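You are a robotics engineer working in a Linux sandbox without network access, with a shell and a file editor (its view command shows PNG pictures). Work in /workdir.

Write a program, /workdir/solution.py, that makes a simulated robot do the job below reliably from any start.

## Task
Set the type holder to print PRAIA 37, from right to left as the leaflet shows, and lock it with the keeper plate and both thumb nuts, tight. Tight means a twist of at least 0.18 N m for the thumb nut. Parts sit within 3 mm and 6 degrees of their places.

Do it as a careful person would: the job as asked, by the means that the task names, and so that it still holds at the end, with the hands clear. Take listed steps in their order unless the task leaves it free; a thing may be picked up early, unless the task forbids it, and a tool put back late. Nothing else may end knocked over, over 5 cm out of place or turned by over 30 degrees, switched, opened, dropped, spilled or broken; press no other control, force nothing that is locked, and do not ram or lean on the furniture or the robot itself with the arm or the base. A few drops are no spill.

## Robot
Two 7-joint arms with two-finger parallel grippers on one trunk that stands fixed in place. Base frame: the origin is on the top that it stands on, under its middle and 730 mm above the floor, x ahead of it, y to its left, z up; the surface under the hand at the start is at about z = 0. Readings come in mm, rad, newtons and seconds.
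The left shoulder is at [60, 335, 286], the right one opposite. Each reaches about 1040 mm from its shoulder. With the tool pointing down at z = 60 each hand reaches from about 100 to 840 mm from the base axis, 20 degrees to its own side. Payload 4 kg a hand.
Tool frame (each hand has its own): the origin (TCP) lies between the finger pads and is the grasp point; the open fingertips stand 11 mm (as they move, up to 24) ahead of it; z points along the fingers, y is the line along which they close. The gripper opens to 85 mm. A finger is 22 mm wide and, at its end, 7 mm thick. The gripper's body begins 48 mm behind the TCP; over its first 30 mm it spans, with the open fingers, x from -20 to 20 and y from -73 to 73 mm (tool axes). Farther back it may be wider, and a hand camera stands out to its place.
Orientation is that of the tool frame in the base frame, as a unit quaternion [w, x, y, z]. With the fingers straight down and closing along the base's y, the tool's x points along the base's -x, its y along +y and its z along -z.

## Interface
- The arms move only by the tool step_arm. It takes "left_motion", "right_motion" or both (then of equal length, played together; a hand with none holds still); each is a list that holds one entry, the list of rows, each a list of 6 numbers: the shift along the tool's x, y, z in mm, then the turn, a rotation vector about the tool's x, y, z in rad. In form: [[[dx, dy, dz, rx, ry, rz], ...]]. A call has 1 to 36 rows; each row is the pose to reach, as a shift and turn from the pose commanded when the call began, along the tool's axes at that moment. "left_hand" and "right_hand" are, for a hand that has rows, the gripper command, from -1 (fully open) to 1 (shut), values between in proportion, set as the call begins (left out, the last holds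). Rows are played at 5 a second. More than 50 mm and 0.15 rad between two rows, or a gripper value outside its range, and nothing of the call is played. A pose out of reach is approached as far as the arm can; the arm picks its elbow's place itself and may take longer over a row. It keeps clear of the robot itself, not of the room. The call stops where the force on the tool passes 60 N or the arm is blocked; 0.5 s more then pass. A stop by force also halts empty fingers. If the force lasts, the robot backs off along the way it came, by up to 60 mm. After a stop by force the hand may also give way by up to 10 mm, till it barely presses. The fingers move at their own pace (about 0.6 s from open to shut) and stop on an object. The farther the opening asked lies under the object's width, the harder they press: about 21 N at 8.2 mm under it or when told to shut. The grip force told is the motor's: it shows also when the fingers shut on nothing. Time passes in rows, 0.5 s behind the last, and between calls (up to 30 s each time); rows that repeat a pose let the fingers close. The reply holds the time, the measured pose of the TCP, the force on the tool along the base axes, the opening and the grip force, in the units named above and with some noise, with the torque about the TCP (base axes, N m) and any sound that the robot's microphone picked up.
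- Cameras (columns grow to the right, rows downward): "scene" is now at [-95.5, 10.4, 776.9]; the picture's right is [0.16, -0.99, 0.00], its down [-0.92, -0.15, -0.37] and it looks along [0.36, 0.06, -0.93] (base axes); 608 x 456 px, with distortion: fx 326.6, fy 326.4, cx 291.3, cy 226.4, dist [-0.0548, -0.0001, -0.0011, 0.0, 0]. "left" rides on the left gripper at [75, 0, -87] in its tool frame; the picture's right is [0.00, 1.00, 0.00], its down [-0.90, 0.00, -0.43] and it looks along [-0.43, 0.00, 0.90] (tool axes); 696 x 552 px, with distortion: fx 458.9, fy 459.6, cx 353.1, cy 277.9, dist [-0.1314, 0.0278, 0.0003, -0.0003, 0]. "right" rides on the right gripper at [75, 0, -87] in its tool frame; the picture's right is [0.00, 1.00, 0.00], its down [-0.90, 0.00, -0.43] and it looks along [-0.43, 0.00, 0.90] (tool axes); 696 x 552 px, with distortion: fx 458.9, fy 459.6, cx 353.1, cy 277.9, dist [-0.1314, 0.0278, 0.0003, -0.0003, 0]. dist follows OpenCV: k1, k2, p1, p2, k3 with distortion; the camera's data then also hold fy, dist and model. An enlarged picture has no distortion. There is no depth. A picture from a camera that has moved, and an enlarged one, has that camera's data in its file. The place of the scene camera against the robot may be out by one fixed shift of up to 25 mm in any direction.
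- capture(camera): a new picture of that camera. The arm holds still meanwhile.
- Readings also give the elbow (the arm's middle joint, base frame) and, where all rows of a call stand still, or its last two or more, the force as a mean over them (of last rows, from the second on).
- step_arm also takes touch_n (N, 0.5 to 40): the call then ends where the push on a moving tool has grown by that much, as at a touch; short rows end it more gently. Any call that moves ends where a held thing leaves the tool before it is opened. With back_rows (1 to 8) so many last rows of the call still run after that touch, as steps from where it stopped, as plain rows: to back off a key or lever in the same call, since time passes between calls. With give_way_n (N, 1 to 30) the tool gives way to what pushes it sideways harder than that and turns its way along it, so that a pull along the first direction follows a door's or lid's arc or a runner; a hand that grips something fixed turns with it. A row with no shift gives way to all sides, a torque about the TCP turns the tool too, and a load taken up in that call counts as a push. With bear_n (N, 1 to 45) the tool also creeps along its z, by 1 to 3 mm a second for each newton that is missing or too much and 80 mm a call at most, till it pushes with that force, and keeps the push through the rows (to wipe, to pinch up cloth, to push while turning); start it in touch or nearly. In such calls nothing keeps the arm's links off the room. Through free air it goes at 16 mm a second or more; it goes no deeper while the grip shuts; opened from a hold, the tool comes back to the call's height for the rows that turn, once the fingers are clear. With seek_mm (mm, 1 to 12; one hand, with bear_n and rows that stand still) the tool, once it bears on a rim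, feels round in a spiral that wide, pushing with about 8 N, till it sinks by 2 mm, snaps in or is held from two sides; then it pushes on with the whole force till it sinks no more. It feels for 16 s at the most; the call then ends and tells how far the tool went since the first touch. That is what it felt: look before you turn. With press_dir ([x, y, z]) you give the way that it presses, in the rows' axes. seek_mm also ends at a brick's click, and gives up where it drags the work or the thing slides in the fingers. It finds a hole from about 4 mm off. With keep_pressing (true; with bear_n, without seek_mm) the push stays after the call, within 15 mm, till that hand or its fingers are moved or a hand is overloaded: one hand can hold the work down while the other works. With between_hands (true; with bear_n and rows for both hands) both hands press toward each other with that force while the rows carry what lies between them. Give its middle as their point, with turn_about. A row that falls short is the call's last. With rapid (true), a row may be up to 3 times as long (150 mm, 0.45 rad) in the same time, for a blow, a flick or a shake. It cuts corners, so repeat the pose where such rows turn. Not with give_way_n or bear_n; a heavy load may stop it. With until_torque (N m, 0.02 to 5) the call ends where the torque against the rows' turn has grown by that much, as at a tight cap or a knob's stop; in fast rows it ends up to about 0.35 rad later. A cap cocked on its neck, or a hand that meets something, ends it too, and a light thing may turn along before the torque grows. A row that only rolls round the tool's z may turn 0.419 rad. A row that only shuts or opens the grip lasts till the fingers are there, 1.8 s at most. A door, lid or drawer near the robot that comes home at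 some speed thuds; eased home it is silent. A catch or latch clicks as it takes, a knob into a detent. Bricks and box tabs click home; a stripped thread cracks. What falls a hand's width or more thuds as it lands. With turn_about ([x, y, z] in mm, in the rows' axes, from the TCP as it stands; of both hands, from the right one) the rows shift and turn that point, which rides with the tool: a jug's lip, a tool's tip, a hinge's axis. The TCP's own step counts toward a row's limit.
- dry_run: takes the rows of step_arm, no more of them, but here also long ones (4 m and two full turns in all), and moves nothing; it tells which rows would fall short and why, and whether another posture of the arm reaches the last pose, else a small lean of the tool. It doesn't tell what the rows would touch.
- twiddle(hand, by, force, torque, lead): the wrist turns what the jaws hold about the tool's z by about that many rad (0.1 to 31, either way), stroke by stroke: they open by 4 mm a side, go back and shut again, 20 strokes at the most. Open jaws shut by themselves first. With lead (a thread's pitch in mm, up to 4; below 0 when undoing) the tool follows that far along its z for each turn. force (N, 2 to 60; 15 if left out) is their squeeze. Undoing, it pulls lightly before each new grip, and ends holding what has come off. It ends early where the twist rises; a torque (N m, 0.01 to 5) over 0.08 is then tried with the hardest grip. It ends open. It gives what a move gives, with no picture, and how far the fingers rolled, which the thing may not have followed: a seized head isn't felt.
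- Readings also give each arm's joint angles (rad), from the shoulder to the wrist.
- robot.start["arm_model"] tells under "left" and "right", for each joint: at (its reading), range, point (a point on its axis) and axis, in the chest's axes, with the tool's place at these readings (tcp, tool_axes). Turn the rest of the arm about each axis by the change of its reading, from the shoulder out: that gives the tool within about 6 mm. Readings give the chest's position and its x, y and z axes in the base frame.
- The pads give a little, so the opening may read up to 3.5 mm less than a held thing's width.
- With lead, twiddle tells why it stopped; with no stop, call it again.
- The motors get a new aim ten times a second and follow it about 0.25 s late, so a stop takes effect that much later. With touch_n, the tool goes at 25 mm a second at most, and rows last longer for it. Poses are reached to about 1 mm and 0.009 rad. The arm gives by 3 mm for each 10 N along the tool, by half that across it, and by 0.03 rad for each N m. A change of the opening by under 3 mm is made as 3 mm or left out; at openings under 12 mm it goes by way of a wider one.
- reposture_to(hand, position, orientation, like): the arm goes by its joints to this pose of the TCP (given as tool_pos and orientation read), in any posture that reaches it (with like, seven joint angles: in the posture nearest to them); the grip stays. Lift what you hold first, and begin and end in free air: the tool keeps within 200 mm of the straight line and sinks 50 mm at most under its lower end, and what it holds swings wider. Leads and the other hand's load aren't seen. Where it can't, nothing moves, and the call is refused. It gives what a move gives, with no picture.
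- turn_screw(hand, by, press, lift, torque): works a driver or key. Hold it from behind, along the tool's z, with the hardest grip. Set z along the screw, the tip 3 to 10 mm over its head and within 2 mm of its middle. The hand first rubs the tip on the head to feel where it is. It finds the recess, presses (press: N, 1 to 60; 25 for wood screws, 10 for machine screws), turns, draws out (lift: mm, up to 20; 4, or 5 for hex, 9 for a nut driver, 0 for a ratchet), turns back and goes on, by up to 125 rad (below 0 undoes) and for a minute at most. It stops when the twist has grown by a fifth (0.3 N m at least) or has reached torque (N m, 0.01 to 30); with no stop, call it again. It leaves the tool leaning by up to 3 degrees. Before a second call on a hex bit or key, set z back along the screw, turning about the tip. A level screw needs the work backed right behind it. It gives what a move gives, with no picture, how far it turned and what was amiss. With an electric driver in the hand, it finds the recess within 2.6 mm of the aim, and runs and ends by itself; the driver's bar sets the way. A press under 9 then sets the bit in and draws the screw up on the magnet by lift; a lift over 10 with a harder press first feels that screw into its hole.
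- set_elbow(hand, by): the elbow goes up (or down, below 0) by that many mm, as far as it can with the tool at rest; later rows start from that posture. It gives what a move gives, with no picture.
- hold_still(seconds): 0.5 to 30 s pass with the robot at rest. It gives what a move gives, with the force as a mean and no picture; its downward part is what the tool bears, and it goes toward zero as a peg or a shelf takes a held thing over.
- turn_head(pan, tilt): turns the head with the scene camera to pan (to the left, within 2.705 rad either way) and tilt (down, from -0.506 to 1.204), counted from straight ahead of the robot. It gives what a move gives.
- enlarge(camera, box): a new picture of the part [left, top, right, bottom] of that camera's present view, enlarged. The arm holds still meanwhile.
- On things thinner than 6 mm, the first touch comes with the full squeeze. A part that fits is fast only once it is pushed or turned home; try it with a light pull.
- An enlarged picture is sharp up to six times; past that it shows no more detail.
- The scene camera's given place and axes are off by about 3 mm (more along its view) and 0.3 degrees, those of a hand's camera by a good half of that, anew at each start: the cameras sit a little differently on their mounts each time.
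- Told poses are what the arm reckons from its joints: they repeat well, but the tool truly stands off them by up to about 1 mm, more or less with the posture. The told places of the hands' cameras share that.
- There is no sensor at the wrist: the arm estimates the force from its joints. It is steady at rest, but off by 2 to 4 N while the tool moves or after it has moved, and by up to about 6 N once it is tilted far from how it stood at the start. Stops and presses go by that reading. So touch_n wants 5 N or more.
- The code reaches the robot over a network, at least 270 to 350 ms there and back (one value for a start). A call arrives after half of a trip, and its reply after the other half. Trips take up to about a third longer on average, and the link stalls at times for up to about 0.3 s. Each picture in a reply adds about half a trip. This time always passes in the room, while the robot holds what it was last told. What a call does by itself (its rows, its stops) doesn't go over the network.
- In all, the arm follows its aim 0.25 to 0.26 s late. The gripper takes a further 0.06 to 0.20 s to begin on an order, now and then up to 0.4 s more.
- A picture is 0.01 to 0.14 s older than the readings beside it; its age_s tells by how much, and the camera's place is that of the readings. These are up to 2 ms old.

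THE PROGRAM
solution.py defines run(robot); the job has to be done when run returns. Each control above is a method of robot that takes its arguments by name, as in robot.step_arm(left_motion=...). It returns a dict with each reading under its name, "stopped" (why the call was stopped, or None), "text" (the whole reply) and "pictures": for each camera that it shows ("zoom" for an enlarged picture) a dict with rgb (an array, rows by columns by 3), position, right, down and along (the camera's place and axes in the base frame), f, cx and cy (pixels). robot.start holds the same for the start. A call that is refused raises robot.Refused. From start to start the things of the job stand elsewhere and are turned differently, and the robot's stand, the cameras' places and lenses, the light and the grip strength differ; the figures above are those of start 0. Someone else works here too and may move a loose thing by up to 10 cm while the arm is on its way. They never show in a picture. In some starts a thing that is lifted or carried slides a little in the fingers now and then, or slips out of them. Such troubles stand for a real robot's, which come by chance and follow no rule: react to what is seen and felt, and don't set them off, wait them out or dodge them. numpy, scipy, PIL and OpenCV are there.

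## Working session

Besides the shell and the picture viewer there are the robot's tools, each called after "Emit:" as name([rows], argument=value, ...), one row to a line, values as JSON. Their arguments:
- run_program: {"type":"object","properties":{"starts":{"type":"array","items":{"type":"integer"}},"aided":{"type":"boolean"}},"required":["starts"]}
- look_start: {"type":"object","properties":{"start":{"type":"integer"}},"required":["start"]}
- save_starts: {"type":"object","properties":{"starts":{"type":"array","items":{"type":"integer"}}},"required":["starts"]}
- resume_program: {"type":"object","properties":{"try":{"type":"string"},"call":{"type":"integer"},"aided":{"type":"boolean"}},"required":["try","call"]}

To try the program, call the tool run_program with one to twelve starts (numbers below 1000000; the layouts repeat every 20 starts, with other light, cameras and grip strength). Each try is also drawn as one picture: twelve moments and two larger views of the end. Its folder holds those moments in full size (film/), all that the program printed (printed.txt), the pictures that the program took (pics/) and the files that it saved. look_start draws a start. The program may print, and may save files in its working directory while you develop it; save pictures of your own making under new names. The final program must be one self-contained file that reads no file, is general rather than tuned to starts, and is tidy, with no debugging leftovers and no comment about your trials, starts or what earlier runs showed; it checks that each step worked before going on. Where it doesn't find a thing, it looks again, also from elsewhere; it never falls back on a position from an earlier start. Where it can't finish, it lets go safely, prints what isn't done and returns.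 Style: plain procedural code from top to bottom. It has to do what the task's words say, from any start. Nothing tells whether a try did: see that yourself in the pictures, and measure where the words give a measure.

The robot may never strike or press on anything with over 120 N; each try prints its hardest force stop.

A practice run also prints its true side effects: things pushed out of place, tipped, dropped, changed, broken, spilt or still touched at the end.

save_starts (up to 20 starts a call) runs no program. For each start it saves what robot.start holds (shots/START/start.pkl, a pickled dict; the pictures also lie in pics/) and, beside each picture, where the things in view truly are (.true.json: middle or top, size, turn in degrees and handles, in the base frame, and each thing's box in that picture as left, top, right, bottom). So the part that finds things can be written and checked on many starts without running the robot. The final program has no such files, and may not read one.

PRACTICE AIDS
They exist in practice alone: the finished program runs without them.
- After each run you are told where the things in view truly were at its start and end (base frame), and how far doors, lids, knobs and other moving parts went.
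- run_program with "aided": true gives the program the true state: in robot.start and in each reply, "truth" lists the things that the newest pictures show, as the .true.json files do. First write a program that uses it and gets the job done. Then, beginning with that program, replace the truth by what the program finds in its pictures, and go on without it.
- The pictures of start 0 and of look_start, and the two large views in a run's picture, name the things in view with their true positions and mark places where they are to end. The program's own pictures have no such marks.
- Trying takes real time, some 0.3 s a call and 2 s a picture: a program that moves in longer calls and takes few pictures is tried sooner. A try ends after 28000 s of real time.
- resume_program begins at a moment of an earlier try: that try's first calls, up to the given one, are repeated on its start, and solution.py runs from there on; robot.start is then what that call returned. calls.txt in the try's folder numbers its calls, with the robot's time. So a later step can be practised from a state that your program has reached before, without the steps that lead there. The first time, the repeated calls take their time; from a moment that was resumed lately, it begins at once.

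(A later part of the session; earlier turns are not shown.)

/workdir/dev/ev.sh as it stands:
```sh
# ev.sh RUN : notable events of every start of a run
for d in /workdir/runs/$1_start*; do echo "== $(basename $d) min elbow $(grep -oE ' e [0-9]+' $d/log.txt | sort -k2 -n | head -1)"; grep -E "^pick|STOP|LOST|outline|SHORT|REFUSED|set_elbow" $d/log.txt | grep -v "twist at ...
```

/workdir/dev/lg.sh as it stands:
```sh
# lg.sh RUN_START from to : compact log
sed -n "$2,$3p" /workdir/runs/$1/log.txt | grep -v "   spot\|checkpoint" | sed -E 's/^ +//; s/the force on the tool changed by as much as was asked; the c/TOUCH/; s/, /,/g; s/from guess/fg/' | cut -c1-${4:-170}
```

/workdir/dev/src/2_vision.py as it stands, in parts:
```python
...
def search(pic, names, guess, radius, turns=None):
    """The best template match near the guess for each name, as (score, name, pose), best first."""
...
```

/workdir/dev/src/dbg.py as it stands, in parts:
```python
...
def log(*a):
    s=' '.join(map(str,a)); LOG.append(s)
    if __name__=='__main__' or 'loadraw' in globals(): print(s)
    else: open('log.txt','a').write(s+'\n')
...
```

Emit:
run_program(starts=[200,201,202,203,204,205,206,207,208,209])

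```text
start 200: the program ran to its end; ended at 895 s after 314 calls; force stops 0; side effects: none; picture: runs/027_start200/film.png
truly, at the start (base frame, mm): type holder middle [431.0, 2.0, 23.0], turned -87.0 degrees; letter p slug middle [170.0, 152.0, 12.0], turned -177.0 degrees; letter r slug middle [301.0, -128.0, 12.0], turned 174.0 degrees; letter a slug middle [296.0, -185.0, 12.0], turned 140.0 degrees; letter i slug middle [188.0, -228.0, 12.0], turned 156.0 degrees; letter a slug middle [151.0, 269.0, 12.0], turned -125.0 degrees; figure three slug middle [320.0, 244.0, 12.0], turned 1.0 degrees; figure seven slug middle [272.0, 238.0, 12.0], turned 172.0 degrees; keeper plate middle [194.0, 21.0, 4.0], turned -158.0 degrees; thumb nut middle [442.0, -166.0, 8.0], turned 79.0 degrees; thumb nut middle [370.0, -243.0, 8.0], turned -50.0 degrees; heel leaflet middle [629.0, -248.0, 133.0], turned -90.0 degrees; heel tip middle [360.0, -417.0, 135.0], turned -90.0 degrees; heel lift middle [360.0, -417.0, 126.0], turned -90.0 degrees; heel trim middle [360.0, -417.0, 118.0], turned -90.0 degrees; cracked heel block middle [360.0, -418.0, 101.0], turned -90.0 degrees
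truly, at the end (base frame, mm): type holder middle [431.0, 2.0, 23.0], turned -87.0 degrees; letter p slug middle [388.0, -54.0, 26.0], turned -87.0 degrees; letter r slug middle [387.0, -38.0, 26.0], turned -87.0 degrees; letter a slug middle [386.0, -21.0, 26.0], turned -87.0 degrees; letter i slug middle [386.0, -6.0, 26.0], turned 93.0 degrees; letter a slug middle [384.0, 10.0, 26.0], turned -87.0 degrees; figure three slug middle [383.0, 37.0, 26.0], turned -87.0 degrees; figure seven slug middle [382.0, 52.0, 26.0], turned -87.0 degrees; keeper plate middle [385.0, -1.0, 26.0], turned -87.0 degrees; thumb nut middle [390.0, -85.0, 38.0], turned 78.0 degrees; thumb nut middle [381.0, 83.0, 38.0], turned -64.0 degrees; scrap tray middle [320.0, -745.0, 15.0], turned -90.0 degrees; lasted sandal middle [360.0, -508.0, 74.0], turned -90.0 degrees; heeling cradle middle [360.0, -505.0, 48.0], turned -90.0 degrees; heel tip middle [360.0, -417.0, 135.0], turned -90.0 degrees; heel lift middle [360.0, -417.0, 126.0], turned -90.0 degrees
set 10 picks 12 lost 0 touch 2

start 201: the program ran to its end; ended at 976 s after 339 calls; force stops 0; side effects: none; picture: runs/027_start201/film.png
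truly, at the start (base frame, mm): type holder middle [420.0, 12.0, 23.0], turned -89.0 degrees; letter p slug middle [294.0, 46.0, 12.0], turned -93.0 degrees; letter r slug middle [472.0, -250.0, 12.0], turned 130.0 degrees; letter a slug middle [441.0, 209.0, 12.0], turned 102.0 degrees; letter i slug middle [196.0, 52.0, 12.0], turned 13.0 degrees; letter a slug middle [266.0, 307.0, 12.0], turned -41.0 degrees; figure three slug middle [286.0, 210.0, 12.0], turned 154.0 degrees; figure seven slug middle [206.0, -260.0, 12.0], turned 154.0 degrees; keeper plate middle [271.0, -99.0, 4.0], turned -80.0 degrees; thumb nut middle [455.0, -147.0, 8.0], turned -13.0 degrees; thumb nut middle [355.0, -148.0, 8.0], turned 170.0 degrees; figure four slug middle [400.0, 165.0, 12.0], turned -90.0 degrees; foil die leaflet middle [625.0, 191.0, 133.0], turned -91.0 degrees; heel leaflet middle [629.0, -248.0, 133.0], turned -90.0 degrees; heel tip middle [360.0, -418.0, 135.0], turned -90.0 degrees; heel lift middle [360.0, -418.0, 126.0], turned -90.0 degrees
truly, at the end (base frame, mm): type holder middle [420.0, 12.0, 23.0], turned -89.0 degrees; letter p slug middle [376.0, -42.0, 26.0], turned -89.0 degrees; letter r slug middle [375.0, -26.0, 26.0], turned -89.0 degrees; letter a slug middle [375.0, -9.0, 26.0], turned -89.0 degrees; letter i slug middle [375.0, 6.0, 26.0], turned -89.0 degrees; letter a slug middle [374.0, 23.0, 26.0], turned -89.0 degrees; figure three slug middle [374.0, 48.0, 26.0], turned -89.0 degrees; figure seven slug middle [374.0, 64.0, 26.0], turned -89.0 degrees; keeper plate middle [375.0, 12.0, 26.0], turned -89.0 degrees; thumb nut middle [377.0, -73.0, 38.0], turned -40.0 degrees; thumb nut middle [373.0, 95.0, 38.0], turned 138.0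 degrees; scrap tray middle [320.0, -745.0, 15.0], turned -90.0 degrees; lasted sandal middle [360.0, -508.0, 74.0], turned -90.0 degrees; heeling cradle middle [360.0, -505.0, 48.0], turned -90.0 degrees; heel tip middle [360.0, -418.0, 135.0], turned -90.0 degrees; heel lift middle [360.0, -418.0, 126.0], turned -90.0 degrees
set 10 picks 13 lost 1 touch 4

start 202: the program ran to its end; ended at 843 s after 276 calls; force stops 0; side effects: none; picture: runs/027_start202/film.png
truly, at the start (base frame, mm): type holder middle [323.0, -2.0, 23.0], turned 5.0 degrees; letter p slug middle [299.0, 171.0, 12.0], turned 94.0 degrees; letter r slug middle [321.0, -136.0, 12.0], turned 106.0 degrees; letter a slug middle [207.0, 128.0, 12.0], turned 91.0 degrees; letter i slug middle [248.0, -220.0, 12.0], turned 165.0 degrees; letter a slug middle [262.0, 135.0, 12.0], turned 85.0 degrees; figure three slug middle [359.0, 244.0, 12.0], turned 73.0 degrees; figure seven slug middle [385.0, -167.0, 12.0], turned 149.0 degrees; keeper plate middle [126.0, -166.0, 4.0], turned 93.0 degrees; thumb nut middle [304.0, -190.0, 8.0], turned -5.0 degrees; thumb nut middle [438.0, -288.0, 8.0], turned -83.0 degrees; heel tip middle [310.0, -467.0, 135.0], turned -90.0 degrees; heel lift middle [310.0, -468.0, 126.0], turned -90.0 degrees; heel trim middle [310.0, -468.0, 118.0], turned -90.0 degrees; cracked heel block middle [310.0, -468.0, 101.0], turned -90.0 degrees; heel leaflet middle [579.0, -298.0, 133.0], turned -90.0 degrees
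truly, at the end (base frame, mm): type holder middle [323.0, -2.0, 23.0], turned 5.0 degrees; letter p slug middle [380.0, -43.0, 26.0], turned 5.0 degrees; letter r slug middle [364.0, -44.0, 26.0], turned 5.0 degrees; letter a slug middle [315.0, -48.0, 26.0], turned 5.0 degrees; letter i slug middle [332.0, -47.0, 26.0], turned -175.0 degrees; letter a slug middle [347.0, -46.0, 26.0], turned 5.0 degrees; figure three slug middle [290.0, -50.0, 26.0], turned 5.0 degrees; figure seven slug middle [274.0, -52.0, 26.0], turned 5.0 degrees; keeper plate middle [327.0, -47.0, 26.0], turned -175.0 degrees; thumb nut middle [411.0, -40.0, 38.0], turned -14.0 degrees; thumb nut middle [243.0, -55.0, 38.0], turned -87.0 degrees; lasted sandal middle [310.0, -558.0, 74.0], turned -90.0 degrees; scrap tray middle [270.0, -795.0, 15.0], turned -90.0 degrees; heel tip middle [310.0, -467.0, 135.0], turned -90.0 degrees; heel lift middle [310.0, -468.0, 126.0], turned -90.0 degrees; heel trim middle [310.0, -468.0, 118.0], turned -90.0 degrees
set 10 picks 10 lost 0 touch 2

start 203: the program ran to its end; ended at 989 s after 347 calls; force stops 0; side effects: none; picture: runs/027_start203/film.png
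truly, at the start (base frame, mm): type holder middle [422.0, 17.0, 23.0], turned -99.0 degrees; letter p slug middle [223.0, 184.0, 12.0], turned 96.0 degrees; letter r slug middle [242.0, -315.0, 12.0], turned 58.0 degrees; letter a slug middle [127.0, 101.0, 12.0], turned 36.0 degrees; letter i slug middle [278.0, -137.0, 12.0], turned -162.0 degrees; letter a slug middle [195.0, -70.0, 12.0], turned 174.0 degrees; figure three slug middle [226.0, -147.0, 12.0], turned -128.0 degrees; figure seven slug middle [255.0, -229.0, 12.0], turned -169.0 degrees; keeper plate middle [275.0, -3.0, 4.0], turned -90.0 degrees; thumb nut middle [391.0, -229.0, 8.0], turned 90.0 degrees; thumb nut middle [457.0, -232.0, 8.0], turned -94.0 degrees; heel tip middle [360.0, -418.0, 135.0], turned -90.0 degrees; heel lift middle [360.0, -418.0, 126.0], turned -90.0 degrees; heel trim middle [360.0, -418.0, 118.0], turned -90.0 degrees; cracked heel block middle [360.0, -418.0, 101.0], turned -90.0 degrees; lasted sandal middle [360.0, -508.0, 74.0], turned -90.0 degrees
truly, at the end (base frame, mm): type holder middle [422.0, 17.0, 23.0], turned -99.0 degrees; letter p slug middle [369.0, -29.0, 26.0], turned -99.0 degrees; letter r slug middle [372.0, -13.0, 26.0], turned -99.0 degrees; letter a slug middle [379.0, 35.0, 26.0], turned -99.0 degrees; letter i slug middle [377.0, 19.0, 26.0], turned 81.0 degrees; letter a slug middle [374.0, 4.0, 26.0], turned -99.0 degrees; figure three slug middle [383.0, 61.0, 26.0], turned -99.0 degrees; figure seven slug middle [386.0, 75.0, 26.0], turned -99.0 degrees; keeper plate middle [378.0, 23.0, 26.0], turned -99.0 degrees; thumb nut middle [390.0, 107.0, 38.0], turned 61.0 degrees; thumb nut middle [364.0, -59.0, 38.0], turned -81.0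 degrees; scrap tray middle [320.0, -745.0, 15.0], turned -90.0 degrees; lasted sandal middle [360.0, -508.0, 74.0], turned -90.0 degrees; heeling cradle middle [360.0, -505.0, 48.0], turned -90.0 degrees; heel tip middle [360.0, -418.0, 135.0], turned -90.0 degrees; heel lift middle [360.0, -418.0, 126.0], turned -90.0 degrees
set 10 picks 14 lost 0 touch 3

start 204: the program ran to its end; ended at 1043 s after 390 calls; force stops 0; side effects: none; picture: runs/027_start204/film.png
truly, at the start (base frame, mm): type holder middle [341.0, 41.0, 23.0], turned -90.0 degrees; letter p slug middle [201.0, 153.0, 12.0], turned 22.0 degrees; letter r slug middle [392.0, -119.0, 12.0], turned 154.0 degrees; letter a slug middle [139.0, 103.0, 12.0], turned -12.0 degrees; letter i slug middle [189.0, -155.0, 12.0], turned 75.0 degrees; letter a slug middle [186.0, 282.0, 12.0], turned 148.0 degrees; figure three slug middle [274.0, 181.0, 12.0], turned 164.0 degrees; figure seven slug middle [237.0, -189.0, 12.0], turned 137.0 degrees; keeper plate middle [217.0, 21.0, 4.0], turned -88.0 degrees; thumb nut middle [304.0, -102.0, 8.0], turned 143.0 degrees; thumb nut middle [359.0, -196.0, 8.0], turned 137.0 degrees; foil die leaflet middle [569.0, 259.0, 133.0], turned -87.0 degrees; heel leaflet middle [579.0, -198.0, 133.0], turned -90.0 degrees; heel tip middle [310.0, -367.0, 135.0], turned -90.0 degrees; figure four slug middle [350.0, 215.0, 12.0], turned -90.0 degrees; heel lift middle [310.0, -368.0, 126.0], turned -90.0 degrees
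truly, at the end (base frame, mm): type holder middle [341.0, 41.0, 23.0], turned -90.0 degrees; letter p slug middle [296.0, -11.0, 26.0], turned -90.0 degrees; letter r slug middle [296.0, 5.0, 26.0], turned -90.0 degrees; letter a slug middle [296.0, 52.0, 26.0], turned -91.0 degrees; letter i slug middle [296.0, 37.0, 26.0], turned 89.0 degrees; letter a slug middle [295.0, 22.0, 26.0], turned -90.0 degrees; figure three slug middle [296.0, 79.0, 26.0], turned -91.0 degrees; figure seven slug middle [296.0, 95.0, 26.0], turned -90.0 degrees; keeper plate middle [296.0, 41.0, 26.0], turned -91.0 degrees; thumb nut middle [295.0, -42.0, 38.0], turned 144.0 degrees; thumb nut middle [296.0, 126.0, 38.0], turned 109.0 degrees; scrap tray middle [270.0, -695.0, 15.0], turned -90.0 degrees; lasted sandal middle [310.0, -458.0, 74.0], turned -90.0 degrees; heeling cradle middle [310.0, -455.0, 48.0], turned -90.0 degrees; heel tip middle [310.0, -367.0, 135.0], turned -90.0 degrees; heel lift middle [310.0, -368.0, 126.0], turned -90.0 degrees
set 10 picks 16 lost 2 touch 2

start 205: the program ran to its end; ended at 855 s after 291 calls; force stops 0; side effects: none; picture: runs/027_start205/film.png
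truly, at the start (base frame, mm): type holder middle [421.0, 97.0, 23.0], turned -90.0 degrees; letter p slug middle [252.0, 43.0, 12.0], turned -90.0 degrees; letter r slug middle [331.0, -56.0, 12.0], turned 85.0 degrees; letter a slug middle [324.0, 406.0, 12.0], turned -77.0 degrees; letter i slug middle [453.0, -80.0, 12.0], turned 56.0 degrees; letter a slug middle [174.0, 86.0, 12.0], turned 130.0 degrees; figure three slug middle [277.0, -6.0, 12.0], turned 17.0 degrees; figure seven slug middle [222.0, 6.0, 12.0], turned -90.0 degrees; keeper plate middle [200.0, 235.0, 4.0], turned 72.0 degrees; thumb nut middle [386.0, -54.0, 8.0], turned -176.0 degrees; thumb nut middle [313.0, -140.0, 8.0], turned -121.0 degrees; heel tip middle [360.0, -317.0, 135.0], turned -90.0 degrees; heel lift middle [360.0, -317.0, 126.0], turned -90.0 degrees; heel trim middle [360.0, -317.0, 118.0], turned -90.0 degrees; cracked heel block middle [360.0, -318.0, 101.0], turned -90.0 degrees; figure four slug middle [400.0, 265.0, 12.0], turned -90.0 degrees
truly, at the end (base frame, mm): type holder middle [420.0, 97.0, 23.0], turned -90.0 degrees; letter p slug middle [375.0, 44.0, 26.0], turned -90.0 degrees; letter r slug middle [375.0, 60.0, 26.0], turned -90.0 degrees; letter a slug middle [375.0, 77.0, 26.0], turned -90.0 degrees; letter i slug middle [375.0, 92.0, 26.0], turned 90.0 degrees; letter a slug middle [375.0, 108.0, 26.0], turned -90.0 degrees; figure three slug middle [375.0, 134.0, 26.0], turned -90.0 degrees; figure seven slug middle [375.0, 150.0, 26.0], turned -90.0 degrees; keeper plate middle [375.0, 96.0, 26.0], turned 90.0 degrees; thumb nut middle [375.0, 13.0, 38.0], turned -141.0 degrees; thumb nut middle [375.0, 181.0, 38.0], turned -108.0 degrees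; scrap tray middle [320.0, -645.0, 15.0], turned -90.0 degrees; lasted sandal middle [360.0, -408.0, 74.0], turned -90.0 degrees
set 10 picks 11 lost 0 touch 3

start 206: the program ran to its end; ended at 1104 s after 430 calls; force stops 0; side effects: none; picture: runs/027_start206/film.png
truly, at the start (base frame, mm): type holder middle [371.0, 47.0, 23.0], turned -90.0 degrees; letter p slug middle [161.0, 233.0, 12.0], turned -45.0 degrees; letter r slug middle [245.0, 195.0, 12.0], turned 32.0 degrees; letter a slug middle [200.0, 12.0, 12.0], turned 157.0 degrees; letter i slug middle [56.0, -68.0, 12.0], turned -35.0 degrees; letter a slug middle [255.0, -16.0, 12.0], turned 122.0 degrees; figure three slug middle [179.0, 318.0, 12.0], turned 102.0 degrees; figure seven slug middle [233.0, -186.0, 12.0], turned -148.0 degrees; keeper plate middle [135.0, 109.0, 4.0], turned -165.0 degrees; thumb nut middle [349.0, -112.0, 8.0], turned -167.0 degrees; thumb nut middle [405.0, -159.0, 8.0], turned -29.0 degrees; foil die leaflet middle [574.0, 273.0, 133.0], turned -91.0 degrees; letter l slug middle [290.0, -145.0, 12.0], turned -90.0 degrees; heel leaflet middle [579.0, -198.0, 133.0], turned -90.0 degrees; figure four slug middle [350.0, 215.0, 12.0], turned -90.0 degrees; heel tip middle [310.0, -367.0, 135.0], turned -90.0 degrees
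truly, at the end (base frame, mm): type holder middle [371.0, 47.0, 23.0], turned -90.0 degrees; letter p slug middle [326.0, -6.0, 26.0], turned -90.0 degrees; letter r slug middle [326.0, 10.0, 26.0], turned -90.0 degrees; letter a slug middle [325.0, 27.0, 26.0], turned -90.0 degrees; letter i slug middle [326.0, 42.0, 26.0], turned -90.0 degrees; letter a slug middle [325.0, 58.0, 26.0], turned -90.0 degrees; figure three slug middle [326.0, 84.0, 26.0], turned -90.0 degrees; figure seven slug middle [326.0, 101.0, 26.0], turned -90.0 degrees; keeper plate middle [326.0, 47.0, 26.0], turned -90.0 degrees; thumb nut middle [326.0, 131.0, 38.0], turned -179.0 degrees; thumb nut middle [325.0, -37.0, 38.0], turned -25.0 degrees; scrap tray middle [270.0, -695.0, 15.0], turned -90.0 degrees; lasted sandal middle [310.0, -458.0, 74.0], turned -90.0 degrees; heeling cradle middle [310.0, -455.0, 48.0], turned -90.0 degrees; heel tip middle [310.0, -367.0, 135.0], turned -90.0 degrees; heel lift middle [310.0, -368.0, 126.0], turned -90.0 degrees
set 10 picks 17 lost 1 touch 8

start 207: the program ran to its end; ended at 1072 s after 410 calls; force stops 0; side effects: none; picture: runs/027_start207/film.png
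truly, at the start (base frame, mm): type holder middle [301.0, -48.0, 23.0], turned -84.0 degrees; letter p slug middle [91.0, -70.0, 12.0], turned 142.0 degrees; letter r slug middle [278.0, -311.0, 12.0], turned 85.0 degrees; letter a slug middle [247.0, 216.0, 12.0], turned 69.0 degrees; letter i slug middle [152.0, -229.0, 12.0], turned 13.0 degrees; letter a slug middle [373.0, 127.0, 12.0], turned -6.0 degrees; figure three slug middle [156.0, 64.0, 12.0], turned 135.0 degrees; figure seven slug middle [110.0, 55.0, 12.0], turned 177.0 degrees; keeper plate middle [161.0, -83.0, 4.0], turned 82.0 degrees; thumb nut middle [294.0, -209.0, 8.0], turned -162.0 degrees; thumb nut middle [360.0, -266.0, 8.0], turned -133.0 degrees; heel tip middle [260.0, -467.0, 135.0], turned -90.0 degrees; lasted sandal middle [260.0, -558.0, 74.0], turned -90.0 degrees; heel lift middle [260.0, -467.0, 126.0], turned -90.0 degrees; heel trim middle [260.0, -468.0, 118.0], turned -90.0 degrees; cracked heel block middle [260.0, -468.0, 101.0], turned -90.0 degrees
truly, at the end (base frame, mm): type holder middle [301.0, -48.0, 23.0], turned -84.0 degrees; letter p slug middle [261.0, -106.0, 26.0], turned -84.0 degrees; letter r slug middle [259.0, -90.0, 26.0], turned -84.0 degrees; letter a slug middle [255.0, -43.0, 26.0], turned -84.0 degrees; letter i slug middle [256.0, -58.0, 26.0], turned -84.0 degrees; letter a slug middle [258.0, -73.0, 26.0], turned -84.0 degrees; figure three slug middle [252.0, -16.0, 26.0], turned -84.0 degrees; figure seven slug middle [250.0, 0.0, 26.0], turned -84.0 degrees; keeper plate middle [256.0, -53.0, 26.0], turned 96.0 degrees; thumb nut middle [264.0, -137.0, 38.0], turned -169.0 degrees; thumb nut middle [247.0, 30.0, 38.0], turned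 -167.0 degrees; lasted sandal middle [260.0, -558.0, 74.0], turned -90.0 degrees; scrap tray middle [220.0, -795.0, 15.0], turned -90.0 degrees; heel tip middle [260.0, -467.0, 135.0], turned -90.0 degrees; heel lift middle [260.0, -467.0, 126.0], turned -90.0 degrees; heel trim middle [260.0, -468.0, 118.0], turned -90.0 degrees
set 10 picks 16 lost 0 touch 6

start 208: the program ran to its end; ended at 998 s after 361 calls; force stops 0; side effects: none; picture: runs/027_start208/film.png
truly, at the start (base frame, mm): type holder middle [343.0, -55.0, 23.0], turned 91.0 degrees; letter p slug middle [177.0, 129.0, 12.0], turned -149.0 degrees; letter r slug middle [451.0, -162.0, 12.0], turned 168.0 degrees; letter a slug middle [142.0, -126.0, 12.0], turned -134.0 degrees; letter i slug middle [364.0, -321.0, 12.0], turned -156.0 degrees; letter a slug middle [249.0, 110.0, 12.0], turned -49.0 degrees; figure three slug middle [132.0, -73.0, 12.0], turned -34.0 degrees; figure seven slug middle [191.0, -315.0, 12.0], turned 174.0 degrees; keeper plate middle [209.0, -89.0, 4.0], turned -88.0 degrees; thumb nut middle [339.0, -217.0, 8.0], turned -68.0 degrees; thumb nut middle [417.0, -232.0, 8.0], turned -9.0 degrees; heel tip middle [310.0, -467.0, 135.0], turned -90.0 degrees; heel lift middle [310.0, -468.0, 126.0], turned -90.0 degrees; foil die leaflet middle [547.0, 156.0, 133.0], turned -88.0 degrees; heel trim middle [310.0, -468.0, 118.0], turned -90.0 degrees; cracked heel block middle [310.0, -468.0, 101.0], turned -90.0 degrees
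truly, at the end (base frame, mm): type holder middle [343.0, -54.0, 23.0], turned 91.0 degrees; letter p slug middle [388.0, -1.0, 26.0], turned 91.0 degrees; letter r slug middle [388.0, -17.0, 26.0], turned 91.0 degrees; letter a slug middle [389.0, -65.0, 26.0], turned 90.0 degrees; letter i slug middle [389.0, -49.0, 26.0], turned -90.0 degrees; letter a slug middle [388.0, -34.0, 26.0], turned 91.0 degrees; figure three slug middle [389.0, -91.0, 26.0], turned 91.0 degrees; figure seven slug middle [389.0, -106.0, 26.0], turned 91.0 degrees; keeper plate middle [389.0, -54.0, 26.0], turned -89.0 degrees; thumb nut middle [388.0, 30.0, 38.0], turned -76.0 degrees; thumb nut middle [390.0, -138.0, 38.0], turned -32.0 degrees; lasted sandal middle [310.0, -558.0, 74.0], turned -90.0 degrees; scrap tray middle [270.0, -795.0, 15.0], turned -90.0 degrees; heel tip middle [310.0, -467.0, 135.0], turned -90.0 degrees; heel lift middle [310.0, -468.0, 126.0], turned -90.0 degrees; heel trim middle [310.0, -468.0, 118.0], turned -90.0 degrees
set 10 picks 15 lost 0 touch 7

start 209: the program ran to its end; ended at 1989 s after 744 calls; force stops 0; side effects: none; picture: runs/027_start209/film.png
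truly, at the start (base frame, mm): type holder middle [427.0, 110.0, 23.0], turned -93.0 degrees; letter p slug middle [466.0, 268.0, 12.0], turned 71.0 degrees; letter r slug middle [284.0, -76.0, 12.0], turned -108.0 degrees; letter a slug middle [177.0, 233.0, 12.0], turned -141.0 degrees; letter i slug middle [267.0, -18.0, 12.0], turned -44.0 degrees; letter a slug middle [301.0, 252.0, 12.0], turned 48.0 degrees; figure three slug middle [225.0, 401.0, 12.0], turned -128.0 degrees; figure seven slug middle [408.0, -84.0, 12.0], turned -161.0 degrees; keeper plate middle [225.0, 76.0, 4.0], turned -15.0 degrees; thumb nut middle [410.0, -35.0, 8.0], turned 176.0 degrees; thumb nut middle [455.0, -135.0, 8.0], turned 116.0 degrees; heel tip middle [360.0, -317.0, 135.0], turned -90.0 degrees; heel lift middle [360.0, -317.0, 126.0], turned -90.0 degrees; heel leaflet middle [629.0, -148.0, 133.0], turned -90.0 degrees; heel trim middle [360.0, -317.0, 118.0], turned -90.0 degrees; cracked heel block middle [360.0, -318.0, 101.0], turned -90.0 degrees
truly, at the end (base frame, mm): type holder middle [427.0, 110.0, 23.0], turned -93.0 degrees; letter p slug middle [380.0, 59.0, 26.0], turned -93.0 degrees; letter r slug middle [380.0, 75.0, 26.0], turned -93.0 degrees; letter a slug middle [381.0, 92.0, 26.0], turned -93.0 degrees; letter i slug middle [382.0, 107.0, 26.0], turned -92.0 degrees; letter a slug middle [382.0, 123.0, 26.0], turned -93.0 degrees; figure three slug middle [384.0, 149.0, 26.0], turned -93.0 degrees; figure seven slug middle [385.0, 165.0, 26.0], turned -92.0 degrees; keeper plate middle [382.0, 112.0, 26.0], turned 87.0 degrees; thumb nut middle [378.0, 28.0, 38.0], turned 146.0 degrees; thumb nut middle [386.0, 196.0, 38.0], turned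 -104.0 degrees; scrap tray middle [320.0, -645.0, 15.0], turned -90.0 degrees; lasted sandal middle [360.0, -408.0, 74.0], turned -90.0 degrees
set 10 picks 16 lost 3 touch 5
```

```bash
cd /workdir; bash dev/ev.sh 027
```

```text
== 027_start200 min elbow  e 488
pick A left cost 1.21 width 18.0 flaw 0.22 direct False 
== 027_start201 min elbow  e 414
pick A right cost 1.02 width 18.0 flaw 0.21 direct False 
t310.1 r n20 [] at [293.5,200.7,110.3] err [-80.5,159.4,18.4] o 0.0 e 564 STOP LEFT
LOST
pick 7 left cost 0.94 width 14.2 flaw 0.21 direct False 
== 027_start202 min elbow  e 459
== 027_start203 min elbow  e 462
pick P right cost 0.50 width 15.0 flaw 0.21 direct False 
pick R left cost 1.67 width 16.4 flaw 0.21 direct False 
pick A right cost 1.23 width 20.0 flaw 0.36 direct False 
== 027_start204 min elbow  e 417
pick P right cost 0.59 width 15.0 flaw 0.21 direct False 
t72.1 r n14 [] at [268.0,268.9,62.2] err [-1.8,-0.8,0.5] o 0.0 e 509 STOP LEFT
LOST
pick P right cost 0.76 width 15.0 flaw 0.21 direct False 
t111.3 r n5 [] at [258.9,254.2,62.5] err [0.1,-0.2,0.6] o 0.0 e 495 STOP LEFT
LOST
pick P right cost 1.25 width 15.0 flaw 0.21 direct False 
pick A right cost 0.75 width 18.0 flaw 0.21 direct False 
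pick 7 left cost 0.59 width 20.0 flaw 0.35 direct False 
set_elbow t510.8 elbows [288.9,9.9,435.0] [52.1,-414.0,697.9] 
== 027_start205 min elbow  e 512
pick R left cost 0.34 width 20.0 flaw 0.31 direct False 
== 027_start206 min elbow  e 437
pick P right cost 1.16 width 15.0 flaw 0.21 direct False 
t122.8 r n20 [] at [252.3,183.7,110.5] err [-73.4,102.7,19.2] o 0.0 e 528 STOP LEFT
LOST
pick R right cost 0.56 width 20.0 flaw 0.31 direct False 
set_elbow t167.3 elbows [51.0,413.9,697.8] [248.8,6.3,455.0] 
pick I left cost 1.77 width 20.0 flaw 0.51 direct False 
pick 3 right cost 1.63 width 15.8 flaw 0.21 direct False 
pick 7 left cost 0.44 width 14.2 flaw 0.21 direct False 
== 027_start207 min elbow  e 437
pick P left cost 1.42 width 20.0 flaw 0.40 direct False 
pick R left cost 0.85 width 20.0 flaw 0.36 direct False 
pick I left cost 0.94 width 12.0 flaw 0.21 direct False 
pick A right cost 0.65 width 20.0 flaw 0.31 direct False 
== 027_start208 min elbow  e 452
pick P right cost 0.66 width 20.0 flaw 0.40 direct False 
pick P right cost 0.47 width 15.0 flaw 0.21 direct False 
pick R right cost 2.59 width 20.0 flaw 1.19 direct False 
pick A left cost 1.14 width 18.0 flaw 0.21 direct False 
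== 027_start209 min elbow  e 326
pick 3 left cost 0.98 width 20.0 flaw 0.49 direct False 
t397.6 r n14 [] at [410.9,-43.5,110.9] err [27.7,-191.2,19.3] o 0.0 e 606 STOP LEFT
LOST
t511.5 r n9 [] at [378.0,0.6,94.5] err [2.0,-2.8,-0.6] o 0.0 e 555 STOP LEFT
LOST
outline nut quality 0.36 middle [406.4  29.6  13.5] tilt 82 z [-0.99  0.06  0.15] x [ 0.05  1.   -0.06] low -0.6
outline nut quality 0.75 middle [290.5 -19.5   7.5] tilt 180 z [ 0.  0. -1.] x [-0.93  0.37 -0.  ] low -0.5
pick nut left cost 2.25 width 26.8 flaw 1.67 direct False 
set_elbow t604.8 elbows [411.1,269.1,509.9] [53.0,-414.2,698.0] 
LOST
REFUSED reposture_to it found no way there; nothing moved
outline nut quality 0.63 middle [235.7 -36.3  13. ] tilt 90 z [-0.3  -0.95  0.  ] x [ 0.95 -0.3   0.05] low -0.6
t665.4 l n15 [-1.0] at [241.1,-243.7,123.7] err [-64.1,-9.7,-1.3] o 85.3 e 522  SHORT 
set_elbow t671.7 elbows [50.1,-60.2,444.0] [53.0,-414.2,698.0] 
t674.6 l n15 [-1.0] at [314.5,-228.8,230.4] err [-59.4,-21.9,105.4] o 85.3 e 400  SHORT rm can: row 4 (row 4: joint 6,7 at its end (1 is at the should
REFUSED reposture_to it found no way there; nothing moved
outline nut quality 0.40 middle [ 309.6 -239.1   26.3] tilt 89 z [ 0.77 -0.64  0.02] x [-0.14 -0.19 -0.97] low 12.0
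outline nut quality 0.38 middle [ 335.2 -226.6   14.9] tilt 97 z [-0.84  0.54 -0.12] x [-0.22 -0.13  0.97] low -0.1
outline nut quality 0.37 middle [ 409.  -313.3   15.2] tilt 69 z [-0.94  0.    0.35] x [ 0.35 -0.05  0.93] low 1.0
set_elbow t1017.5 elbows [125.0,-83.9,330.0] [53.0,-413.8,698.0] 
outline nut quality 0.43 middle [379.8   9.7  26.5] tilt 106 z [-0.03 -0.96 -0.28] x [ 0.97 -0.1   0.23] low 10.6
t1026.8 l n17 [-1.0] at [278.6,-202.8,125.3] err [-46.9,27.2,0.3] o 85.3 e 415  SHORT 
t1031.4 l n21 [-1.0] at [347.9,-204.2,204.6] err [-45.4,-3.5,79.6] o 85.3 e 411  SHORT rm can: row 13 (row 13: joint 7 at its end (1 is at the shoulde
t1034.4 l n16 [-1.0] at [347.6,-202.3,228.6] err [14.5,10.7,103.6] o 85.3 e 398  SHORT rm can: row 2 (row 2: joint 6,7 at its end (1 is at the shoulde
REFUSED reposture_to it found no way there; nothing moved
outline nut quality 0.41 middle [ 335.5 -224.8   14.2] tilt 95 z [-0.82  0.56 -0.09] x [0.56 0.83 0.07] low -0.2
outline nut quality 0.38 middle [ 408.6 -304.3   14. ] tilt 69 z [-0.93  0.04  0.35] x [-0.24  0.66 -0.71] low -1.3
set_elbow t1119.8 elbows [125.0,-84.0,327.0] [54.1,-413.0,698.0] 
outline nut quality 0.40 middle [377.1   9.6  25.1] tilt 103 z [-0.08 -0.97 -0.23] x [-0.04 -0.23  0.97] low 10.1
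t1129.3 l n17 [-1.0] at [276.3,-201.2,125.5] err [-47.2,26.8,0.5] o 85.3 e 414  SHORT 
t1134.1 l n21 [-1.0] at [348.5,-200.6,204.3] err [-42.8,-1.8,79.3] o 85.3 e 374  SHORT rm can: row 13 (row 13: joint 6,7 at its end (1 is at the shoul
t1137.2 l n14 [-1.0] at [348.2,-199.5,204.3] err [17.1,11.5,79.3] o 85.3 e 374  SHORT rm can: row 2 (row 2: joint 6,7 at its end (1 is at the shoulder
outline nut quality 0.39 middle [ 303.1 -224.4   14.7] tilt 94 z [-0.99  0.1  -0.08] x [-0.12 -0.93  0.35] low -0.2
outline nut quality 0.36 middle [ 410.3 -311.3   16.5] tilt 71 z [-0.95  0.03  0.32] x [0.29 0.51 0.81] low 1.6
outline nut quality 0.41 middle [ 307.5 -586.5   13.8] tilt 64 z [ 0.03 -0.9   0.43] x [ 0.98 -0.06 -0.21] low -0.7
outline nut quality 0.21 middle [77.7 36.8 33.3] tilt 104 z [ 0.27  0.93 -0.24] x [0.37 0.13 0.92] low 17.5
outline nut quality 0.30 middle [401.5  26.9  16.3] tilt 110 z [ 0.94 -0.07 -0.35] x [ 0.2  -0.72  0.66] low -0.4
outline nut quality 0.38 middle [369.8   7.5  20.8] tilt 79 z [0.03 0.98 0.19] x [-0.92 -0.04  0.38] low 6.0
outline nut quality 0.43 middle [440.7 108.6  15.8] tilt 93 z [-0.07 -1.   -0.05] x [ 0.08  0.04 -1.  ] low 1.7
outline nut quality 0.33 middle [351.  116.6  12.9] tilt 91 z [ 1.   -0.08 -0.01] x [-0.07 -0.81 -0.58] low -1.9
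outline nut quality 0.32 middle [387.8   7.7  14. ] tilt 72 z [-0.05  0.95  0.31] x [ 1.    0.07 -0.06] low -0.3
outline nut quality 0.63 middle [235.8 -36.4  13. ] tilt 90 z [-0.32 -0.95 -0.  ] x [-0.95  0.32  0.04] low -0.6
outline nut quality 0.40 middle [ 329.3 -239.1   19.3] tilt 83 z [-0.83  0.55  0.12] x [ 0.04  0.26 -0.96] low 4.7
outline nut quality 0.36 middle [ 408.3 -313.1   15.7] tilt 64 z [-0.9   0.03  0.44] x [ 0.43 -0.17  0.88] low 1.3
outline nut quality 0.36 middle [ 327.4 -589.9   14.6] tilt 99 z [-0.01 -0.99 -0.15] x [ 0.28  0.14 -0.95] low -0.7
outline nut quality 0.22 middle [74.8 39.2 42.4] tilt 80 z [-0.13 -0.98  0.17] x [-0.74  0.21  0.65] low 27.2
outline nut quality 0.28 middle [386.7   7.2  28.6] tilt 81 z [-0.11  0.98  0.15] x [-0.15 -0.17  0.98] low 14.1
outline nut quality 0.38 middle [370.    7.3  19.7] tilt 79 z [0.03 0.98 0.19] x [ 0.92  0.05 -0.38] low 5.0
outline nut quality 0.43 middle [445.3 108.4  16.4] tilt 94 z [-0.09 -0.99 -0.07] x [ 0.17 -0.08  0.98] low 1.8
outline nut quality 0.33 middle [354.1 112.1  13.1] tilt 90 z [-1.    0.09 -0.  ] x [-0.09 -0.95 -0.31] low -1.2
outline nut quality 0.68 middle [235.2 -36.4  12.9] tilt 90 z [-0.3  -0.95 -0.01] x [-0.95  0.3   0.  ] low -0.5
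pick nut left cost 2.66 width 26.8 flaw 1.01 direct False 
set_elbow t1716.9 elbows [415.9,297.9,508.0] [53.9,-413.1,698.0] 
```

```bash
cd /workdir; n=$(grep -n "^pick nut left cost 2.25" runs/027_start209/log.txt | cut -d: -f1); bash dev/lg.sh 027_start209 $n $((n+48)) 190 | sed -E 's/ F \[[^]]*\]//; s/ g [0-9.]+//' | grep -v "^measure"; grep -h "outline" runs/*/log.txt | awk '{n=($2=="nut"||$2=="plate")?$2:"slug"; print n, $4}' | sort | uniq -c | awk '{printf "%s:%s x%s  ", $2,$3,$1}'
```

```text
pick nut left cost 2.25 width 26.8 flaw 1.67 direct False polar [-0.94,583.91,28.35,-0.63,0.38,0.36] to [-0.33,274.09,25.41,1.02,-1.01,0.29]
> t579.7 l n5 [0.16] at [295.3,-18.6,123.9] err [-0.0,-0.1,-0.4] o 36.3 j7 -1.127 e 640  
> t581.5 l n5 [0.16] at [295.3,-21.3,118.4] err [0.4,0.2,0.1] o 36.3 j7 -0.812 e 609  
> t583.4 l n5 [0.16] at [296.6,-24.7,103.6] err [0.4,0.0,-0.7] o 36.3 j7 -0.539 e 573  
> t585.1 l n4 [0.16] at [298.3,-28.0,84.1] err [-0.5,0.2,0.8] o 36.3 j7 -0.311 e 532  
> t587.4 l n5 [12,0.16] at [299.2,-28.0,49.0] err [0.4,0.2,-0.2] o 36.3 j7 -0.325 e 511  
> t589.7 l n7 [8] at [298.2,-28.5,28.2] err [-0.6,-0.3,-0.1] o 36.3 j7 -0.325 e 500  
> t591.3 l n2 [1.0] at [298.8,-28.6,28.7] err [0.3,-0.2,0.4] o 27.3 j7 -0.325 e 500  
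> t593.2 l n5 [] at [299.0,-28.4,58.3] err [0.5,-0.0,0.0] o 27.3 j7 -0.318 e 516  
put down at [240.00 -30.00 13.40 | 90.0 -0.0 -16.29]
> t595.4 l n6 [] at [301.1,-6.4,58.7] err [-0.1,-0.4,0.5] o 27.3 j7 0.042 e 569  
> t597.5 l n6 [] at [304.2,-18.3,58.0] err [-0.4,0.3,0.1] o 27.3 j7 0.497 e 554  
> t599.6 l n6 [] at [277.7,-19.7,57.0] err [0.0,0.6,-0.0] o 27.3 j7 0.817 e 484  
> t601.5 l n5 [] at [243.4,-16.9,54.9] err [-0.2,0.5,-0.8] o 27.3 j7 1.091 e 384  
set_elbow t604.8 elbows [411.1,269.1,509.9] [53.0,-414.2,698.0] 
> t607.1 l n7 [8] at [243.9,-17.1,34.3] err [0.3,0.3,0.6] o 27.3 j7 0.391 e 485  
> t609.8 l n7 [7] at [244.0,-17.6,26.8] err [0.2,-0.4,2.5] o 27.3 j7 0.412 e 475 STOP TOUCH 
> t610.9 l n1 [] at [243.9,-17.6,27.7] err [0.1,-0.4,0.2] o 27.3 j7 0.408 e 476  
> t612.4 l n2 [0.16] at [243.9,-17.6,27.7] err [0.1,-0.4,0.2] o 35.9 j7 0.408 e 476  
> t614.9 l n8 [0.16] at [258.1,31.7,34.0] err [-0.1,-0.6,-0.3] o 35.9 j7 0.354 e 487  
LOST
> t618.0 l n8 [] at [280.6,196.7,165.2] err [-0.2,0.5,0.5] o 35.9 j7 -0.902 e 662  
> t620.7 l n9 [] at [261.1,414.5,238.2] err [0.8,0.2,-0.1] o 35.9 j7 -1.688 e 689  
> t623.2 l n8 [] at [182.9,586.7,257.7] err [0.7,0.3,-0.3] o 35.9 j7 -1.927 e 676  
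> t625.5 l n7 [] at [86.7,699.5,260.3] err [0.5,0.4,0.3] o 35.9 j7 -2.053 e 656  
REFUSED reposture_to it found no way there; nothing moved
> t643.9 l n35 [-1.0] at [229.4,-26.5,121.7] err [-1.5,0.2,-3.3] o 85.3 j7 -0.284 e 646  
> t648.5 l n16 [-1.0] at [239.1,-40.4,123.6] err [-0.8,-0.2,-1.4] o 85.3 j7 -1.833 e 585  
> t652.4 l n16 [-1.0] at [246.7,-31.4,124.4] err [-3.1,-4.0,-0.6] o 85.3 j7 -3.047 e 567  
outline nut quality 0.63 middle [235.7 -36.3  13. ] tilt 90 z [-0.3  -0.95  0.  ] x [ 0.95 -0.3   0.05] low -0.6
dry run: left hand would fall short: row 1 (row 1: the arm would meet the robot's body; short by 41.0 mm and 0.0 rad; another posture of the arm reaches the last pose)
dry run: left hand would fall short: row 1,2,3,4,5,6,7,8,9,10,11,12,13,14,15 (row 1: the arm would meet the robot's body; short by 41.0 mm and 0.0 rad; another posture of the arm reaches the
dry run: left hand would fall short: row 1 (row 1: the arm would meet the robot's body; short by 41.0 mm and 0.0 rad; another posture of the arm reaches the last pose)
dry run: left hand would fall short: row 1,2 (row 1: the arm would meet the robot's body; short by 75.0 mm and 0.0 rad; another posture of the arm reaches the last pose)
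dry run: left hand would fall short: row 1,2,3,4,5,6,7,8,9,10,11,12,13,14,15 (row 1: the arm would meet the robot's body; short by 15.0 mm and 0.0 rad; another posture of the arm reaches the
dry run: left hand would fall short: row 1 (row 1: the arm would meet the robot's body; short by 15.0 mm and 0.0 rad; another posture of the arm reaches the last pose)
dry run: left hand would fall short: row 1 (row 1: the arm would meet the robot's body; short by 15.0 mm and 0.0 rad; another posture of the arm reaches the last pose)
> t665.4 l n15 [-1.0] at [241.1,-243.7,123.7] err [-64.1,-9.7,-1.3] o 85.3 j7 -2.033 e 522  SHORT 
> t670.1 l n15 [-1.0] at [314.1,-230.4,126.0] err [0.2,-0.3,1.0] o 85.3 j7 -3.009 e 401  
set_elbow t671.7 elbows [50.1,-60.2,444.0] [53.0,-414.2,698.0] 
> t674.6 l n15 [-1.0] at [314.5,-228.8,230.4] err [-59.4,-21.9,105.4] o 85.3 j7 -3.06 e 400  SHORT rm can: row 4 (row 4: joint 6,7 at its end (1 is at the shoulder); s
> t681.3 l n28 [] at [81.8,698.5,258.2] err [-4.4,-0.6,-1.8] o 85.3 j7 -1.894 e 627  
REFUSED reposture_to it found no way there; nothing moved
> t689.4 r n33 [-1.0] at [295.9,-219.9,125.5] err [-0.7,0.8,0.5] o 85.3 j7 1.888 e 685  
nut:0.21 x1  nut:0.22 x1  nut:0.28 x1  nut:0.30 x1  nut:0.32 x1  nut:0.33 x2  nut:0.36 x4  nut:0.37 x1  nut:0.38 x4  nut:0.39 x1  nut:0.40 x3  nut:0.41 x2  nut:0.42 x2  nut:0.43 x3  nut:0.63 x2  nut:0.66 x2  nut:0.67 x1  nut:0.68 x3  nut:0.69 x1  nut:0.70 x1  nut:0.71 x1  nut:0.75 x1  nut:0.77 x2  nut:0.78 x1  nut:0.79 x2  nut:0.80 x1  nut:0.81 x1  nut:0.88 x1  plate:0.48 x1  plate:0.53 x2  plate:0.54 x1  plate:0.56 x5  plate:0.58 x2  plate:0.60 x1  plate:0.63 x1  plate:0.65 x3  plate:0.66 x1  plate:0.68 x1  plate:0.70 x1  plate:0.73 x1  plate:0.74 x1  slug:0.44 x1  slug:0.45 x1  slug:0.47 x2  slug:0.49 x1  slug:0.50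 x1  slug:0.51 x2  slug:0.52 x2  slug:0.53 x5  slug:0.54 x4  slug:0.55 x1  slug:0.63 x2  slug:0.69 x2  slug:0.70 x2  slug:0.73 x1  slug:0.74 x1  slug:0.76 x2  slug:0.77 x2  slug:0.78 x1  slug:0.79 x4  slug:0.81 x2  slug:0.82 x3  slug:0.83 x1  slug:0.84 x3  slug:0.85 x3  slug:0.86 x1  slug:0.87 x2  slug:0.88 x2  slug:0.89 x1  
```

```bash
cd /workdir; python3 - <<'E'
import glob,re,numpy as np
R=[]
for f in glob.glob('runs/027_*/log.txt'):
    cur=None
    for l in open(f):
        m=re.match(r'pick \S+ (\w+) .* polar (\[.*?\]) to',l)
        if m: cur=(m[1],eval(m[2]))
        elif cur and ' n2 [1.0]' in l:
            j=float(re.search(r'j7 (\S+)',l)[1])
            if abs(cur[1][4])+abs(cur[1][5])<0.3: R.append((cur[0]=='left',cur[1][3],j,cur[1][1]))
            cur=None
R=np.array(R)
for h in (0,1):
    r=R[R[:,0]==h]; r=r[np.argsort(r[:,1])]
    print(h,[(round(a,1),round(b-a,1)) for a,b in r[::3,1:3].tolist()])
E
grep -h "dry run" runs/027_*/log.txt | sed -E 's/.*\(row [0-9]+: ([^;]*);.*/\1/' | sort | uniq -c
```

```text
0 [(-2.6, 0.6), (-2.4, 0.3), (-2.1, 0.3), (-2.1, -0.2), (-1.9, 0.2), (-1.8, 0.4), (-1.6, 0.5), (-1.5, 0.1), (-1.3, 0.1), (-1.2, 0.3), (-1.1, 0.1), (-1.0, 0.1), (-0.8, -0.1), (-0.5, 0.0), (-0.5, -0.0), (-0.2, -0.3), (-0.2, -0.4), (-0.0, 0.0), (0.0, 0.1), (0.1, -0.0), (0.1, -0.2), (0.2, 0.0), (0.3, -0.0), (0.5, -0.1), (0.9, 0.2), (1.6, -0.6)]
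1 [(-2.6, 0.6), (-2.2, -0.2), (-1.9, 0.1), (-1.8, 0.4), (-1.7, 0.5), (-1.5, 0.3), (-1.2, 0.5), (-1.0, 0.3), (-0.8, 0.0), (-0.5, 0.4), (-0.3, -1.7), (-0.1, -0.3), (-0.1, -0.0), (0.0, 0.0), (0.2, -0.1), (0.3, -0.2), (0.9, 0.0), (2.2, -1.0)]
     29 joint 6, 7 at its end (1 is at the shoulder)
      5 joint 7 at its end (1 is at the shoulder)
     13 the arm would meet the robot's body
```

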